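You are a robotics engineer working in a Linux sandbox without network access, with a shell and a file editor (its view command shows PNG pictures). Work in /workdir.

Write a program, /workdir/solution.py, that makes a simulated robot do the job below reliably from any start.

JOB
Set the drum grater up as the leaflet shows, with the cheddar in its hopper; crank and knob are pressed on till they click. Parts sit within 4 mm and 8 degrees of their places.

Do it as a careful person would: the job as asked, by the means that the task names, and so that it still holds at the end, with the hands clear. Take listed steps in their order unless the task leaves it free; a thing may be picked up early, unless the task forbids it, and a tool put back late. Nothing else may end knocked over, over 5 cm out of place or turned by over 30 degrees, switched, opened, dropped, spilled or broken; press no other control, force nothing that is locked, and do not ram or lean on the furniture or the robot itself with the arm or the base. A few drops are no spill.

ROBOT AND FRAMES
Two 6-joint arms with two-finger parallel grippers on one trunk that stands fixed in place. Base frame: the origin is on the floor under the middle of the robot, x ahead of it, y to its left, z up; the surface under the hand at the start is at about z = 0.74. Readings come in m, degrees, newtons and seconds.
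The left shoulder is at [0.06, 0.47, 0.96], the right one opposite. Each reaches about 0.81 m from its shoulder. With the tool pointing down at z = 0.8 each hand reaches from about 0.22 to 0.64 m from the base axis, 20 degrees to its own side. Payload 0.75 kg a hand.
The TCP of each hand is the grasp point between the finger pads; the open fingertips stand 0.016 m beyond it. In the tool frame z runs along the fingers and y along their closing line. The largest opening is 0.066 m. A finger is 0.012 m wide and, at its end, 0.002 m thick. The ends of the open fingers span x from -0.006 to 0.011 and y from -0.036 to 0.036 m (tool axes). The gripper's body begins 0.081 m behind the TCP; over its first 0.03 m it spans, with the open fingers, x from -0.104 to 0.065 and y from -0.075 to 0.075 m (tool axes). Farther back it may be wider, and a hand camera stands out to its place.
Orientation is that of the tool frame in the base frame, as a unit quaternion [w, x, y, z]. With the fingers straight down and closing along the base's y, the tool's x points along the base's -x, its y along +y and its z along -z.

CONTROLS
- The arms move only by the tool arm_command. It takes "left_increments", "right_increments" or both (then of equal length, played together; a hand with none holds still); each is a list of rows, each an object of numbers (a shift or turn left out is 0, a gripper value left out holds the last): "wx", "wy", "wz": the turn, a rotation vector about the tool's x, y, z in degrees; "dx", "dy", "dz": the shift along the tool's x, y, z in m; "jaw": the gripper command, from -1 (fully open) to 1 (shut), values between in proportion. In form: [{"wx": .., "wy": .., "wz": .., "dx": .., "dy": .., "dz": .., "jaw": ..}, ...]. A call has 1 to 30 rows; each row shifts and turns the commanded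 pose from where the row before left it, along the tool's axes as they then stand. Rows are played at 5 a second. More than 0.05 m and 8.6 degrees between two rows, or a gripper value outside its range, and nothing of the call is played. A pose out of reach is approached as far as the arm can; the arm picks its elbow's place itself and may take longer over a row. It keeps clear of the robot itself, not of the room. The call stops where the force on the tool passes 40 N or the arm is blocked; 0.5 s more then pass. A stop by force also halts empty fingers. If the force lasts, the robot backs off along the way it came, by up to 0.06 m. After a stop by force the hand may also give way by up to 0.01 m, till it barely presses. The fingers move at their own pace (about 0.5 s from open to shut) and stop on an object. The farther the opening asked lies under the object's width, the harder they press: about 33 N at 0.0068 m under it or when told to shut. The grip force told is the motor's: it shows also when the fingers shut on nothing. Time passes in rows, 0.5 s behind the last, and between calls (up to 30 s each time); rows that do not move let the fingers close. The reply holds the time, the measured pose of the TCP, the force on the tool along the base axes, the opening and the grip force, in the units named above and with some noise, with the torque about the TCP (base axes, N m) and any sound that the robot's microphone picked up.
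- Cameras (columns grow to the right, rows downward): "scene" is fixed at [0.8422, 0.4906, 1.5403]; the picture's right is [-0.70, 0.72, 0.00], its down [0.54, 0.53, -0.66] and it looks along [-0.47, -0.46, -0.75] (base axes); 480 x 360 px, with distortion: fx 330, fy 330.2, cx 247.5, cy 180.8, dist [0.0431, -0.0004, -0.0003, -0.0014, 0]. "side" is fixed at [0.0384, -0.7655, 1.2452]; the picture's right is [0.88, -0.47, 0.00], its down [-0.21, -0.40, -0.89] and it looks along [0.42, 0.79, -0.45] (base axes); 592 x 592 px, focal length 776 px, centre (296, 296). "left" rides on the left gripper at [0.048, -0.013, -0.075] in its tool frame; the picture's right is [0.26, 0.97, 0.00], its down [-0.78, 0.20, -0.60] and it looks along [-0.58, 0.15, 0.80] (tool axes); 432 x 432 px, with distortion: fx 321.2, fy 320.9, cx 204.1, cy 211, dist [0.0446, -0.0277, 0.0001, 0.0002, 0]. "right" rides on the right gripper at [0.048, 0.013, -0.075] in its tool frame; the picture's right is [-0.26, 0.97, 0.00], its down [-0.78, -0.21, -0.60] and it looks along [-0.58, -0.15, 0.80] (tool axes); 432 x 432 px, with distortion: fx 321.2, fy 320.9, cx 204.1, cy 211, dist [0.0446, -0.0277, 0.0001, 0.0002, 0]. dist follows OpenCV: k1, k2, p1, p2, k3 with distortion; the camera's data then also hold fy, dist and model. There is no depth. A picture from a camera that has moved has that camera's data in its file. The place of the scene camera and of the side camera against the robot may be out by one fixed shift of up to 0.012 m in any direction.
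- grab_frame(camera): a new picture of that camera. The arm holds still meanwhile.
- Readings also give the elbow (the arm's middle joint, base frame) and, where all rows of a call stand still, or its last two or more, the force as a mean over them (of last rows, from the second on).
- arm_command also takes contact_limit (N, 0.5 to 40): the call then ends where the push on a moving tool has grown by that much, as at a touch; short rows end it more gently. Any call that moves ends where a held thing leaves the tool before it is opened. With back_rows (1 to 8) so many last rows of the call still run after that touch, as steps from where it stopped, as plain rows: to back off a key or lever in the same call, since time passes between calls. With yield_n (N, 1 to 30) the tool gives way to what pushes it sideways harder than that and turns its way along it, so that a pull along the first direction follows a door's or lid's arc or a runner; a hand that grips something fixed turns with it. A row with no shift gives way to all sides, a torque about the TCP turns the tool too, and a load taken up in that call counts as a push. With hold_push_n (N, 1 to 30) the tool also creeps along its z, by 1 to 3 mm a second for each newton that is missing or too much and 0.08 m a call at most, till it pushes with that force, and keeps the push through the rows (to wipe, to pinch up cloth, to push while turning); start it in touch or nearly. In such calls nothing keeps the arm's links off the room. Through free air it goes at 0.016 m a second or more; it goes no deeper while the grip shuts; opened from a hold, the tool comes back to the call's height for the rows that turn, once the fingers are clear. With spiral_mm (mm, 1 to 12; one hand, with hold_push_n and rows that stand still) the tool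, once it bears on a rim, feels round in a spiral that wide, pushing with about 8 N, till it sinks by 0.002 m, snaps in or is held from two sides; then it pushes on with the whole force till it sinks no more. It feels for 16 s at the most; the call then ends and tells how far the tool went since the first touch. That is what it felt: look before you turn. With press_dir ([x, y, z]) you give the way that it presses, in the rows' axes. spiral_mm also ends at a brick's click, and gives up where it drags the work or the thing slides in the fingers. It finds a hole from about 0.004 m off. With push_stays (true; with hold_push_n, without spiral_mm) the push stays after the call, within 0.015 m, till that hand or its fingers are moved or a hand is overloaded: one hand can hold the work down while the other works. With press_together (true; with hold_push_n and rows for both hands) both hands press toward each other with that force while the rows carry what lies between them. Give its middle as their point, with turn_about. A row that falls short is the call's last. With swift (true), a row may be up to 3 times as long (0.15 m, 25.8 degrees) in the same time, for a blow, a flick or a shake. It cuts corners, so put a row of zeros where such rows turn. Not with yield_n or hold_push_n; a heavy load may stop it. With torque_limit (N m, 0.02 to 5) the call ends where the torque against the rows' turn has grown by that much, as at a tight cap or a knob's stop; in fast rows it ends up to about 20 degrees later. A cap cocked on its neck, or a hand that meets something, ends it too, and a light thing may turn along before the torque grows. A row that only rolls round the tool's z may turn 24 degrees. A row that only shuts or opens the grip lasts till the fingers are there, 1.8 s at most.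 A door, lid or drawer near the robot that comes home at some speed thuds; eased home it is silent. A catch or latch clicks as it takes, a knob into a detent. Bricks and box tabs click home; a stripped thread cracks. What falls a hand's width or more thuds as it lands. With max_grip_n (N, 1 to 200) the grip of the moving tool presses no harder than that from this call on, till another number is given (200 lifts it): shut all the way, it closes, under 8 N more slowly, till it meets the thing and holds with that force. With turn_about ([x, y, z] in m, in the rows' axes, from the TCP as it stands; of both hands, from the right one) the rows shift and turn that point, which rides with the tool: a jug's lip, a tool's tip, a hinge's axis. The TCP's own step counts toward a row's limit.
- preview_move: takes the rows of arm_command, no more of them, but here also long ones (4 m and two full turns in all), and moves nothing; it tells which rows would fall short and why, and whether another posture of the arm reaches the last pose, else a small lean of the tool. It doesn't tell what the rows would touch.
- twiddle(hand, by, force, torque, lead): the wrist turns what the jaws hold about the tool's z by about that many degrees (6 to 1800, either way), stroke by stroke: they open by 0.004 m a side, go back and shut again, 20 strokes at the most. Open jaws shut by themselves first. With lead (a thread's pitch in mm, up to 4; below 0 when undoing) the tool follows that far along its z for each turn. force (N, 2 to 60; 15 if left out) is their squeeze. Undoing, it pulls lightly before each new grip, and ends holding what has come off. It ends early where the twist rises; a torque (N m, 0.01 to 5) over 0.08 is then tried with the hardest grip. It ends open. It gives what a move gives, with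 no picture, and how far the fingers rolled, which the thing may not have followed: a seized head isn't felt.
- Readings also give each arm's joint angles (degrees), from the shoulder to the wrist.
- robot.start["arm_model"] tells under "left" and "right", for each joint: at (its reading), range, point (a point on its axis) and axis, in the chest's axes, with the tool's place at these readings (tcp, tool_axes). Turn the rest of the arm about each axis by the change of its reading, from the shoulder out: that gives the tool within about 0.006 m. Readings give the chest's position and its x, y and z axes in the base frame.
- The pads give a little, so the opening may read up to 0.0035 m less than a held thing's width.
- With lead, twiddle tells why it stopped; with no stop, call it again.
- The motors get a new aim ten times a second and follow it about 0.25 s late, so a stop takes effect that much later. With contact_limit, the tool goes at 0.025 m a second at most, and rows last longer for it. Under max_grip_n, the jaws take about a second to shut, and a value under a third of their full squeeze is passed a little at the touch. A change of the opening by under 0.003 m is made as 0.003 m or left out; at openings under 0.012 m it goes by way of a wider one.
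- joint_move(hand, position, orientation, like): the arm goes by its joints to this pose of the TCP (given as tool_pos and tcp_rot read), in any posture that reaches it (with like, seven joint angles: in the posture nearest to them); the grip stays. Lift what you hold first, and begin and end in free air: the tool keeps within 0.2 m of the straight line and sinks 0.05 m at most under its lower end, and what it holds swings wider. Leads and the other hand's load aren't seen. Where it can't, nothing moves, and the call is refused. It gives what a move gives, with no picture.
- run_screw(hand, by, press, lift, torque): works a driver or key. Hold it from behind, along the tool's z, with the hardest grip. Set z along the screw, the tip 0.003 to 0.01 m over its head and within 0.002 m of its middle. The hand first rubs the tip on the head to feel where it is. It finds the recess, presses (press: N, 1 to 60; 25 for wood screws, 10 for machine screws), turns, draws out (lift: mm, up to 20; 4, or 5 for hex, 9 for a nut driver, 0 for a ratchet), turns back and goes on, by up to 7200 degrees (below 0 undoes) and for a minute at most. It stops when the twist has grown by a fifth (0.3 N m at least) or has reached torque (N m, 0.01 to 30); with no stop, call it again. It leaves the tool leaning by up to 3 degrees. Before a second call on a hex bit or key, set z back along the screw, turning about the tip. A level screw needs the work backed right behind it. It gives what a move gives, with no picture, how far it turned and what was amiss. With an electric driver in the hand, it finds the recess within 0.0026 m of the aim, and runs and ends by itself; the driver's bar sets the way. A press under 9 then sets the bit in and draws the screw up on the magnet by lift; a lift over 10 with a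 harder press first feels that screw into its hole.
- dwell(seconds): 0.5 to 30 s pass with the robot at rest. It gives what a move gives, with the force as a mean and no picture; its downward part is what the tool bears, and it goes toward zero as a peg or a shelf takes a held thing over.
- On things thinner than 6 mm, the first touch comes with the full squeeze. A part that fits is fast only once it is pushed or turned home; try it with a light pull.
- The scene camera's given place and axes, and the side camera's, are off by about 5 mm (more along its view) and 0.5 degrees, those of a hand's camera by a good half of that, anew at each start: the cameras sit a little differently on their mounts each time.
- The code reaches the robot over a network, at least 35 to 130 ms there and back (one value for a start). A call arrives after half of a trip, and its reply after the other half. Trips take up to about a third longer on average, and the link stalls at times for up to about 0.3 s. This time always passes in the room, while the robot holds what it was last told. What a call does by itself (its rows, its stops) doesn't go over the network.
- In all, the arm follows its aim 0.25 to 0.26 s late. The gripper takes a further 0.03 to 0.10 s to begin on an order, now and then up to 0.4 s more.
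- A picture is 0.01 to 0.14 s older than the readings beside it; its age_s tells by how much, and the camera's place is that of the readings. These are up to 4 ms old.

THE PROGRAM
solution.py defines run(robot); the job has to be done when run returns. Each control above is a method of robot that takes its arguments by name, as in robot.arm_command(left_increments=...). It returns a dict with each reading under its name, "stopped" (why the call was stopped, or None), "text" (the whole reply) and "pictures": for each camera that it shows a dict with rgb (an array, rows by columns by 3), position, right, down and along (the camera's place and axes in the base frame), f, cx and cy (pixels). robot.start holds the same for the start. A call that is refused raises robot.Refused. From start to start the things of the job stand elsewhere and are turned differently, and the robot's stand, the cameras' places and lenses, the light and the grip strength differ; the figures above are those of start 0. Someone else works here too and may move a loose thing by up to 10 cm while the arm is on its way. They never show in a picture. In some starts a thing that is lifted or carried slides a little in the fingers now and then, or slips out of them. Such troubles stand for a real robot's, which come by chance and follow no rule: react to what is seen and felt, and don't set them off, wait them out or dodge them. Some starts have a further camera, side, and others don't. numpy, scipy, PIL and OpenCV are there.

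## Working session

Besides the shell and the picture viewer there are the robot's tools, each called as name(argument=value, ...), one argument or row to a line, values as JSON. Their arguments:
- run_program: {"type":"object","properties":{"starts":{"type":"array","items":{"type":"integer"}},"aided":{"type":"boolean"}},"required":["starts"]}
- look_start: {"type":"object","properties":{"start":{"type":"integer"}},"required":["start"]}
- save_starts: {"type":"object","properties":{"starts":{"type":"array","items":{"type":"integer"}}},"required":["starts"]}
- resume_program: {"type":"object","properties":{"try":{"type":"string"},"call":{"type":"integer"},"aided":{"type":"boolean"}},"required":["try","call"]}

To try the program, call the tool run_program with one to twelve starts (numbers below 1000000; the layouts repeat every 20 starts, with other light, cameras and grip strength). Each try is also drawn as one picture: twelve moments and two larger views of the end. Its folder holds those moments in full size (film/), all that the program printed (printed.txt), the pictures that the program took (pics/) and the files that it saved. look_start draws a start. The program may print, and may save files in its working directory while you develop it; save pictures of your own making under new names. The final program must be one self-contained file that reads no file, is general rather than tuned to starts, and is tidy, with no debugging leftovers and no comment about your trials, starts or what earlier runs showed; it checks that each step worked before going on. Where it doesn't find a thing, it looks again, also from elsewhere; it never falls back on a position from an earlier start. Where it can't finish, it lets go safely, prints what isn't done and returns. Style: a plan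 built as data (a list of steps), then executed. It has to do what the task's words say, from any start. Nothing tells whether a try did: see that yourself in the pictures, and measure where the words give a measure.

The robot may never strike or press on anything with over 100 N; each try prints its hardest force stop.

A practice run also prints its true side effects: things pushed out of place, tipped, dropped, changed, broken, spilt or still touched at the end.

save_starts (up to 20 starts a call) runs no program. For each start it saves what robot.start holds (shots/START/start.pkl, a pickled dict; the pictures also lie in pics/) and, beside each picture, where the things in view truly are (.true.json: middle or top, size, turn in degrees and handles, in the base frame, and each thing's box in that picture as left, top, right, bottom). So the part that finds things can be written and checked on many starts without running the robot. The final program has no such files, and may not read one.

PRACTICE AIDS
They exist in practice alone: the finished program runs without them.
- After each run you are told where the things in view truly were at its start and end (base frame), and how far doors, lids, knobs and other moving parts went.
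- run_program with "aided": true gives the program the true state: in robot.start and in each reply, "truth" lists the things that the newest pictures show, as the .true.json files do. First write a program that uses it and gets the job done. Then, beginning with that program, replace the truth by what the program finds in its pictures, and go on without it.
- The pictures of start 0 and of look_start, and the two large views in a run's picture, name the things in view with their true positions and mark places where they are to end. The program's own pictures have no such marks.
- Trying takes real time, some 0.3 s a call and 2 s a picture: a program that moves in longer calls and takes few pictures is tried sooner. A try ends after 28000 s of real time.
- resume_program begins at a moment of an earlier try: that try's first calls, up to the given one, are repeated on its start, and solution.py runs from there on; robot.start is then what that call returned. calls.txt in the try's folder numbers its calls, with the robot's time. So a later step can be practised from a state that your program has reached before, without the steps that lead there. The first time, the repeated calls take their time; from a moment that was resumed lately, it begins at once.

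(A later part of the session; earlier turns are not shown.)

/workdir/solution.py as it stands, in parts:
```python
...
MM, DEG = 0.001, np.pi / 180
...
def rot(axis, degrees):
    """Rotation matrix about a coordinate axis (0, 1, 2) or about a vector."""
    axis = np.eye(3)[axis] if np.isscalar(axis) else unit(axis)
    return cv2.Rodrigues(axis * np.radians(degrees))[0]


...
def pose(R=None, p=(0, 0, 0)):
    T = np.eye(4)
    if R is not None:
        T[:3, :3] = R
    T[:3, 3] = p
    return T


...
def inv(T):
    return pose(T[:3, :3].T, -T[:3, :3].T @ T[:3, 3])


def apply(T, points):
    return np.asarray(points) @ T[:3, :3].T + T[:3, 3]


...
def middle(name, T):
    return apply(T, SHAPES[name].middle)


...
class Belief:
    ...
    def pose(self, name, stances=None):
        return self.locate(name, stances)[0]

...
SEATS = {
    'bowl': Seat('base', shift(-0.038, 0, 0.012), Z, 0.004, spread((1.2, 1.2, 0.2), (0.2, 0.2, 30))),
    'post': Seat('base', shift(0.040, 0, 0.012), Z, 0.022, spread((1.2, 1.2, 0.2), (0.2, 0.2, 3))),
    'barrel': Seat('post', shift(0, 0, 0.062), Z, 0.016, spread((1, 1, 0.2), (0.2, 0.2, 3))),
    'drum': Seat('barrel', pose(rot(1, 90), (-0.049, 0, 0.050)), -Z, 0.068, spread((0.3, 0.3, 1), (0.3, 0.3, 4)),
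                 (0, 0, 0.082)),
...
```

run_program(
  starts=[142,143,144,145,146,147],
)

```text
start 142: the program ran to its end; ended at 1081 s after 491 calls; force stops 0; side effects: none; picture: runs/047_start142/film.png
truly, at the start (base frame, m): grater base middle [0.464, 0.001, 0.757], turned 114.0 degrees; grater post middle [0.329, -0.398, 0.791], turned 10.0 degrees; grater barrel middle [0.408, 0.212, 0.798], turned -22.0 degrees; grating drum middle [0.364, 0.353, 0.779], turned 84.0 degrees; grater hopper middle [0.489, -0.289, 0.778], turned -16.0 degrees; cheddar block middle [0.559, -0.359, 0.756], turned -96.0 degrees; grater pusher middle [0.405, -0.313, 0.782], turned -164.0 degrees; small blue bowl middle [0.479, 0.356, 0.775], turned -96.0 degrees; grater crank middle [0.329, -0.191, 0.764], turned 7.0 degrees; grater knob middle [0.326, -0.274, 0.764], turned 7.0 degrees; prep board middle [0.392, -0.275, 0.746], turned -83.0 degrees; grater leaflet middle [0.666, -0.041, 0.873], turned -89.0 degrees; prep board middle [0.417, 0.3, 0.75], turned -96.0 degrees
truly, at the end (base frame, m): grater base middle [0.379, 0.023, 0.757], turned -95.0 degrees; grater post middle [0.376, -0.017, 0.791], turned -96.0 degrees; grater barrel middle [0.375, -0.021, 0.86], turned -97.0 degrees; grating drum middle [0.375, -0.021, 0.863], turned -6.0 degrees; grater hopper middle [0.376, -0.016, 0.922], turned -97.0 degrees; cheddar block middle [0.378, -0.016, 0.909], turned 82.0 degrees; grater pusher middle [0.377, -0.016, 0.96], turned 83.0 degrees; small blue bowl middle [0.383, 0.06, 0.775], turned -143.0 degrees; grater crank middle [0.369, -0.076, 0.832], turned -6.0 degrees; grater knob middle [0.369, -0.088, 0.801], turned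 172.0 degrees; prep board middle [0.417, 0.3, 0.75], turned -96.0 degrees; prep board middle [0.392, -0.275, 0.746], turned -83.0 degrees
The grater is set up.

start 143: the program ran to its end; ended at 1049 s after 487 calls; force stops 0; side effects: none; picture: runs/047_start143/film.png
truly, at the start (base frame, m): grater base middle [0.533, -0.054, 0.757], turned -91.0 degrees; grater post middle [0.423, -0.448, 0.791], turned 127.0 degrees; grater barrel middle [0.421, 0.112, 0.798], turned -48.0 degrees; grating drum middle [0.411, 0.249, 0.779], turned 90.0 degrees; grater hopper middle [0.554, -0.422, 0.778], turned -117.0 degrees; cheddar block middle [0.363, -0.374, 0.773], turned 132.0 degrees; grater pusher middle [0.463, -0.348, 0.782], turned -72.0 degrees; small blue bowl middle [0.539, 0.24, 0.775], turned 175.0 degrees; grater crank middle [0.421, -0.226, 0.764], turned -5.0 degrees; grater knob middle [0.401, -0.306, 0.764], turned -5.0 degrees; prep board middle [0.466, -0.32, 0.746], turned -95.0 degrees; prep board middle [0.469, 0.2, 0.75], turned -90.0 degrees; grater leaflet middle [0.718, -0.015, 0.873], turned -87.0 degrees
truly, at the end (base frame, m): grater base middle [0.396, -0.051, 0.757], turned -88.0 degrees; grater post middle [0.398, -0.09, 0.791], turned 92.0 degrees; grater barrel middle [0.398, -0.094, 0.86], turned -89.0 degrees; grating drum middle [0.398, -0.094, 0.863], turned 2.0 degrees; grater hopper middle [0.398, -0.09, 0.922], turned 0.0 degrees; cheddar block middle [0.397, -0.09, 0.909], turned 90.0 degrees; grater pusher middle [0.399, -0.089, 0.96], turned 91.0 degrees; small blue bowl middle [0.396, -0.013, 0.775], turned 152.0 degrees; grater crank middle [0.399, -0.149, 0.832], turned 3.0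 degrees; grater knob middle [0.4, -0.161, 0.801], turned 0.0 degrees; prep board middle [0.466, -0.32, 0.746], turned -95.0 degrees
The grater is set up.

start 144: the program ran to its end; ended at 1191 s after 554 calls; force stops 0; side effects: none; picture: runs/047_start144/film.png
truly, at the start (base frame, m): grater base middle [0.415, 0.054, 0.757], turned 89.0 degrees; grater post middle [0.437, -0.096, 0.791], turned -36.0 degrees; grater barrel middle [0.299, 0.28, 0.798], turned -101.0 degrees; grating drum middle [0.297, 0.434, 0.779], turned 83.0 degrees; grater hopper middle [0.454, -0.237, 0.778], turned 18.0 degrees; cheddar block middle [0.355, -0.218, 0.773], turned 173.0 degrees; grater pusher middle [0.323, -0.302, 0.782], turned 36.0 degrees; small blue bowl middle [0.446, 0.338, 0.775], turned 127.0 degrees; grater crank middle [0.296, -0.126, 0.764], turned 0.0 degrees; grater knob middle [0.282, -0.208, 0.764], turned 0.0 degrees; prep board middle [0.348, -0.217, 0.746], turned -90.0 degrees; grater leaflet middle [0.622, 0.001, 0.873], turned -85.0 degrees; prep board middle [0.349, 0.379, 0.75], turned -97.0 degrees
truly, at the end (base frame, m): grater base middle [0.393, 0.019, 0.757], turned -95.0 degrees; grater post middle [0.39, -0.021, 0.791], turned -5.0 degrees; grater barrel middle [0.39, -0.024, 0.86], turned -95.0 degrees; grating drum middle [0.39, -0.024, 0.863], turned 173.0 degrees; grater hopper middle [0.391, -0.02, 0.922], turned 175.0 degrees; cheddar block middle [0.392, -0.019, 0.909], turned 85.0 degrees; grater pusher middle [0.392, -0.019, 0.96], turned -95.0 degrees; small blue bowl middle [0.397, 0.057, 0.775], turned 93.0 degrees; grater crank middle [0.384, -0.08, 0.832], turned 172.0 degrees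; grater knob middle [0.383, -0.091, 0.801], turned -5.0 degrees; prep board middle [0.349, 0.379, 0.75], turned -97.0 degrees; prep board middle [0.348, -0.217, 0.746], turned -90.0 degrees
Trouble: the way is out of reach
Trouble: the grater is no longer as it was
Trouble: the grater is no longer as it was
The grater is set up.

start 145: the program ran to its end; ended at 1105 s after 483 calls; force stops 0; side effects: none; picture: runs/047_start145/film.png
truly, at the start (base frame, m): grater base middle [0.506, 0.056, 0.757], turned -89.0 degrees; grater post middle [0.478, -0.121, 0.791], turned -80.0 degrees; grater barrel middle [0.442, 0.279, 0.798], turned 105.0 degrees; grating drum middle [0.421, 0.427, 0.779], turned 76.0 degrees; grater hopper middle [0.588, -0.227, 0.771], turned 60.0 degrees; cheddar block middle [0.355, -0.284, 0.773], turned 162.0 degrees; grater pusher middle [0.523, -0.303, 0.782], turned -52.0 degrees; small blue bowl middle [0.552, 0.239, 0.775], turned -108.0 degrees; grater crank middle [0.382, -0.137, 0.764], turned 4.0 degrees; grater knob middle [0.375, -0.219, 0.764], turned 4.0 degrees; prep board middle [0.441, -0.223, 0.746], turned -86.0 degrees; prep board middle [0.466, 0.366, 0.75], turned -104.0 degrees; grater leaflet middle [0.724, 0.055, 0.873], turned -90.0 degrees
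truly, at the end (base frame, m): grater base middle [0.393, 0.028, 0.757], turned -89.0 degrees; grater post middle [0.394, -0.012, 0.791], turned 2.0 degrees; grater barrel middle [0.395, -0.016, 0.86], turned -88.0 degrees; grating drum middle [0.395, -0.016, 0.863], turned 4.0 degrees; grater hopper middle [0.395, -0.011, 0.922], turned 92.0 degrees; cheddar block middle [0.396, -0.013, 0.909], turned 2.0 degrees; grater pusher middle [0.396, -0.011, 0.96], turned -88.0 degrees; small blue bowl middle [0.393, 0.066, 0.775], turned -170.0 degrees; grater crank middle [0.397, -0.071, 0.832], turned 6.0 degrees; grater knob middle [0.398, -0.083, 0.801], turned 2.0 degrees; prep board middle [0.466, 0.366, 0.75], turned -104.0 degrees; prep board middle [0.441, -0.223, 0.746], turned -86.0 degrees
The grater is set up.

start 146: the program ran to its end; ended at 900 s after 393 calls; force stops 0; side effects: none; picture: runs/047_start146/film.png
truly, at the start (base frame, m): grater base middle [0.424, 0.051, 0.757], turned -70.0 degrees; grater post middle [0.381, -0.351, 0.791], turned -129.0 degrees; grater barrel middle [0.354, 0.246, 0.798], turned 142.0 degrees; grating drum middle [0.308, 0.368, 0.779], turned 90.0 degrees; grater hopper middle [0.524, -0.227, 0.763], turned -93.0 degrees; cheddar block middle [0.505, -0.331, 0.756], turned -30.0 degrees; grater pusher middle [0.343, -0.278, 0.782], turned 178.0 degrees; small blue bowl middle [0.421, 0.436, 0.775], turned 25.0 degrees; grater crank middle [0.296, -0.127, 0.764], turned 0.0 degrees; grater knob middle [0.283, -0.209, 0.764], turned 0.0 degrees; prep board middle [0.349, -0.217, 0.746], turned -90.0 degrees; prep board middle [0.366, 0.32, 0.75], turned -90.0 degrees; grater leaflet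 middle [0.624, 0.055, 0.873], turned -90.0 degrees
truly, at the end (base frame, m): grater base middle [0.395, 0.036, 0.757], turned -94.0 degrees; grater post middle [0.393, -0.004, 0.791], turned 85.0 degrees; grater barrel middle [0.393, -0.007, 0.86], turned -95.0 degrees; grating drum middle [0.393, -0.007, 0.863], turned -2.0 degrees; grater hopper middle [0.393, -0.003, 0.922], turned 175.0 degrees; cheddar block middle [0.394, -0.003, 0.909], turned -5.0 degrees; grater pusher middle [0.395, -0.003, 0.96], turned 85.0 degrees; small blue bowl middle [0.399, 0.073, 0.775], turned 142.0 degrees; grater crank middle [0.388, -0.063, 0.832], turned -2.0 degrees; grater knob middle [0.388, -0.074, 0.801], turned -5.0 degrees; prep board middle [0.366, 0.32, 0.75], turned -90.0 degrees; prep board middle [0.349, -0.217, 0.746], turned -90.0 degrees
The grater is set up.

start 147: the program ran to its end; ended at 1355 s after 599 calls; force stops 0; side effects: none; picture: runs/047_start147/film.png
truly, at the start (base frame, m): grater base middle [0.427, 0.137, 0.757], turned -46.0 degrees; grater post middle [0.483, -0.042, 0.791], turned -22.0 degrees; grater barrel middle [0.489, 0.332, 0.798], turned 101.0 degrees; grating drum middle [0.346, 0.467, 0.779], turned 87.0 degrees; grater hopper middle [0.414, -0.125, 0.778], turned -119.0 degrees; cheddar block middle [0.319, -0.22, 0.773], turned 49.0 degrees; grater pusher middle [0.57, -0.207, 0.761], turned 51.0 degrees; small blue bowl middle [0.513, 0.502, 0.775], turned 13.0 degrees; grater crank middle [0.346, -0.027, 0.764], turned 0.0 degrees; grater knob middle [0.333, -0.109, 0.764], turned 0.0 degrees; prep board middle [0.399, -0.117, 0.746], turned -90.0 degrees; prep board middle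 [0.401, 0.416, 0.75], turned -93.0 degrees; grater leaflet middle [0.671, 0.088, 0.873], turned -87.0 degrees
truly, at the end (base frame, m): grater base middle [0.389, 0.134, 0.757], turned -90.0 degrees; grater post middle [0.39, 0.094, 0.791], turned -89.0 degrees; grater barrel middle [0.39, 0.09, 0.86], turned -89.0 degrees; grating drum middle [0.39, 0.09, 0.863], turned 94.0 degrees; grater hopper middle [0.39, 0.094, 0.922], turned 1.0 degrees; cheddar block middle [0.391, 0.096, 0.909], turned 1.0 degrees; grater pusher middle [0.39, 0.094, 0.96], turned -180.0 degrees; small blue bowl middle [0.39, 0.171, 0.775], turned 154.0 degrees; grater crank middle [0.391, 0.034, 0.832], turned 17.0 degrees; grater knob middle [0.391, 0.023, 0.801], turned 1.0 degrees; prep board middle [0.401, 0.416, 0.75], turned -93.0 degrees
Trouble: the arm stopped: stopped in row 10 (left hand): the held thing left the tool; the commanded pose is now the measured one
Trouble: the arm stopped: stopped in row 13 (right hand): the held thing left the tool; the commanded pose is now the measured one
The grater is set up.
```

```bash
cd /workdir && cat > t52.py <<'E'
from dev import *
D="""128 381 25 -93|379 -15 -93|379 -19 -93|380 -17|379 -15 -3|379 -14 -3|379 -14 177|382 63|377 -73|376 -84
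129 395 -23 -88|396 -63 -178|397 -67 -89|397 -67|397 -62 -179|398 -62 -89|398 -62 -178|395 14|397 -122|396 -134
130 389 126 -88|391 86 2|391 82 -89|391 82|392 86 -179|392 87 -89|393 86 -88|388 163|392 27|392 15
131 380 25 -95|376 -15 175|376 -19 -95|375 -19|376 -14 -5|374 -12 -5|374 -14 84|384 62|370 -74|369 -86
132 387 24 -93|385 -15 177|385 -19 -92|385 -19|385 -15 -2|384 -14 -1|384 -14 -92|389 61|382 -75|380 -86
133 390 82 -91|390 43 -91|390 39 -91|390 39|390 43 -91|391 44 180|392 44 89|391 120|389 -16|389 -28
141 389 32 -90|389 -8 89|389 -11 -91|389 -11|389 -7 179|391 -9 179|390 -7 179|389 70|388 -66|387 -78
135 392 36 -95|388 -4 -95|388 -8 -95|388 -8|389 -4 -5|387 -3 -5|388 -4 -6|396 73|382 -63|381 -75
134 378 75 -92|377 35 178|378 31 -92|377 31|378 35 -92|379 35 88|379 36 88|380 112|376 -25|376 -36
136 392 64 -87|394 25 -177|395 21 -87|395 21|395 25 3|393 23 93|394 26 -87|390 102|398 -35|399 -46
137 394 34 -93|392 -6 177|392 -10 -93|392 -9|392 -6 -3|394 -5 -3|393 -7 87|396 72|389 -65|389 -76
138 375 83 -87|377 44 93|378 40 -88|378 40|378 44 92|377 44 1|376 43 92|374 121|379 -16|379 -28
139 378 73 -90|378 33 90|379 30 -90|379 30|378 34 -180|377 35 -179|377 35 90|379 111|378 -26|378 -37
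140 378 30 -88|379 -10 -178|379 -14 -88|379 -14|379 -10 92|378 -9 -178|378 -9 -178|377 67|381 -69|381 -81
142 379 23 -95|376 -17 -96|375 -21 -97|375 -21|376 -16 -97|378 -16 82|377 -16 83|383 60|369 -76|369 -88
143 396 -51 -88|398 -90 92|398 -94 -89|398 -94|398 -90 0|397 -90 90|399 -89 91|396 -13|399 -149|400 -161
144 393 19 -95|390 -21 -5|390 -24 -95|390 -24|391 -20 175|392 -19 85|392 -19 -95|397 57|384 -80|383 -91
145 393 28 -89|394 -12 2|395 -16 -88|395 -16|395 -11 92|396 -13 2|396 -11 -88|393 66|397 -71|398 -83
146 395 36 -94|393 -4 85|393 -7 -95|393 -7|393 -3 175|394 -3 -5|395 -3 85|399 73|388 -63|388 -74
147 389 134 -90|390 94 -89|390 90 -89|390 90|390 94 1|391 96 1|390 94 -180|390 171|391 34|391 23"""
N='base post barrel drum hopper cheddar pusher bowl crank knob'.split();Zs=dict(zip(N,(757,791,860,863,922,909,960,775,832,801)))
worst={n:0 for n in N[1:]};turn=0
for l in D.split('\n'):
    P=dict(zip(N,[list(map(float,p.split())) for p in l[4:].split('|')]));B=pose(rot(2,P['base'][2]),(P['base'][0]*MM,P['base'][1]*MM,.74));nom={'base':np.eye(4)}
    for n,s in SEATS.items():
        nom[n]=nom[s.on]@s.pose
        worst[n]=max(worst[n],round(float(np.linalg.norm(apply(inv(B),np.array([*P[n][:2],Zs[n]])*MM)-middle(n,nom[n])))*1000,1))
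        if len(P[n])>2: turn=max(turn,abs((P[n][2]-P['base'][2]+45)%90-45))
print(worst,'worst turn',turn)
E
python3 t52.py; cat cs.py; ls runs/047_start144/pics | wc -l; cmp solution.py runs/047_start147/solution.py && echo same
```

```text
{'post': 1.2, 'barrel': 1.5, 'drum': 3.0, 'hopper': 1.7, 'cheddar': 3.8, 'pusher': 3.4, 'bowl': 1.6, 'crank': 2.5, 'knob': 3.2} worst turn 3.0
import sys, glob, os, cv2, numpy as np
run, a, b = sys.argv[1], int(sys.argv[2]), int(sys.argv[3])
cols = int(sys.argv[4]) if len(sys.argv) > 4 else 5
sz = int(sys.argv[5]) if len(sys.argv) > 5 else 320
calls = [int(l.split()[0]) for l in open(f'runs/{run}/calls.txt') if 'grab' in l]
pics = sorted(p for p in glob.glob(f'runs/{run}/pics/*.png') if not os.path.basename(p).startswith('000'))
print(len(calls), len(pics))
ims = []
for c, p in zip(calls[::-1], pics[::-1]):
    if a <= c <= b:
        im = cv2.resize(cv2.imread(p), (sz, sz), interpolation=cv2.INTER_AREA)
        im = np.clip(im * 1.5, 0, 255).astype(np.uint8)
        cv2.putText(im, f'{c} {os.path.basename(p)}', (3, 14), 0, 0.5, (0, 255, 255), 1)
        ims.insert(0, im)
while len(ims) % cols: ims.append(ims[0] * 0)
cv2.imwrite('v/a.png', np.vstack([np.hstack(ims[i:i + cols]) for i in range(0, len(ims), cols)]))
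378
same
```

View /workdir/runs/047_start144/film.png

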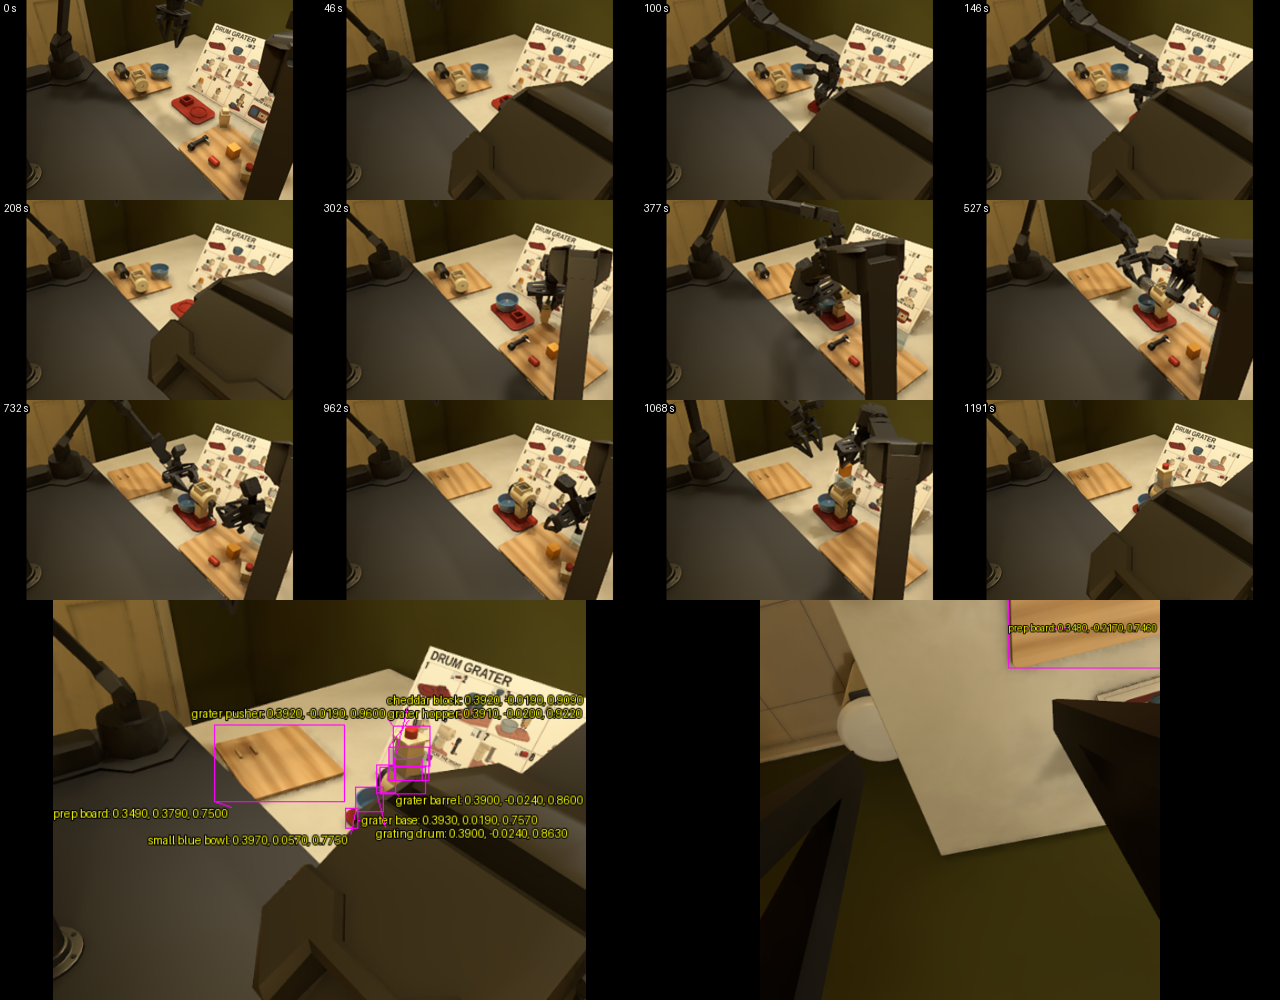

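```bash
cd /workdir && cmp solution.py runs/047_start147/solution.py && echo identical && python -m py_compile solution.py && echo compiles && wc -l solution.py && grep -nE "open\(|pickle|truth|imwrite|np\.load|np\.save" solution.py | head
```

```text
identical
compiles
2574 solution.py
```

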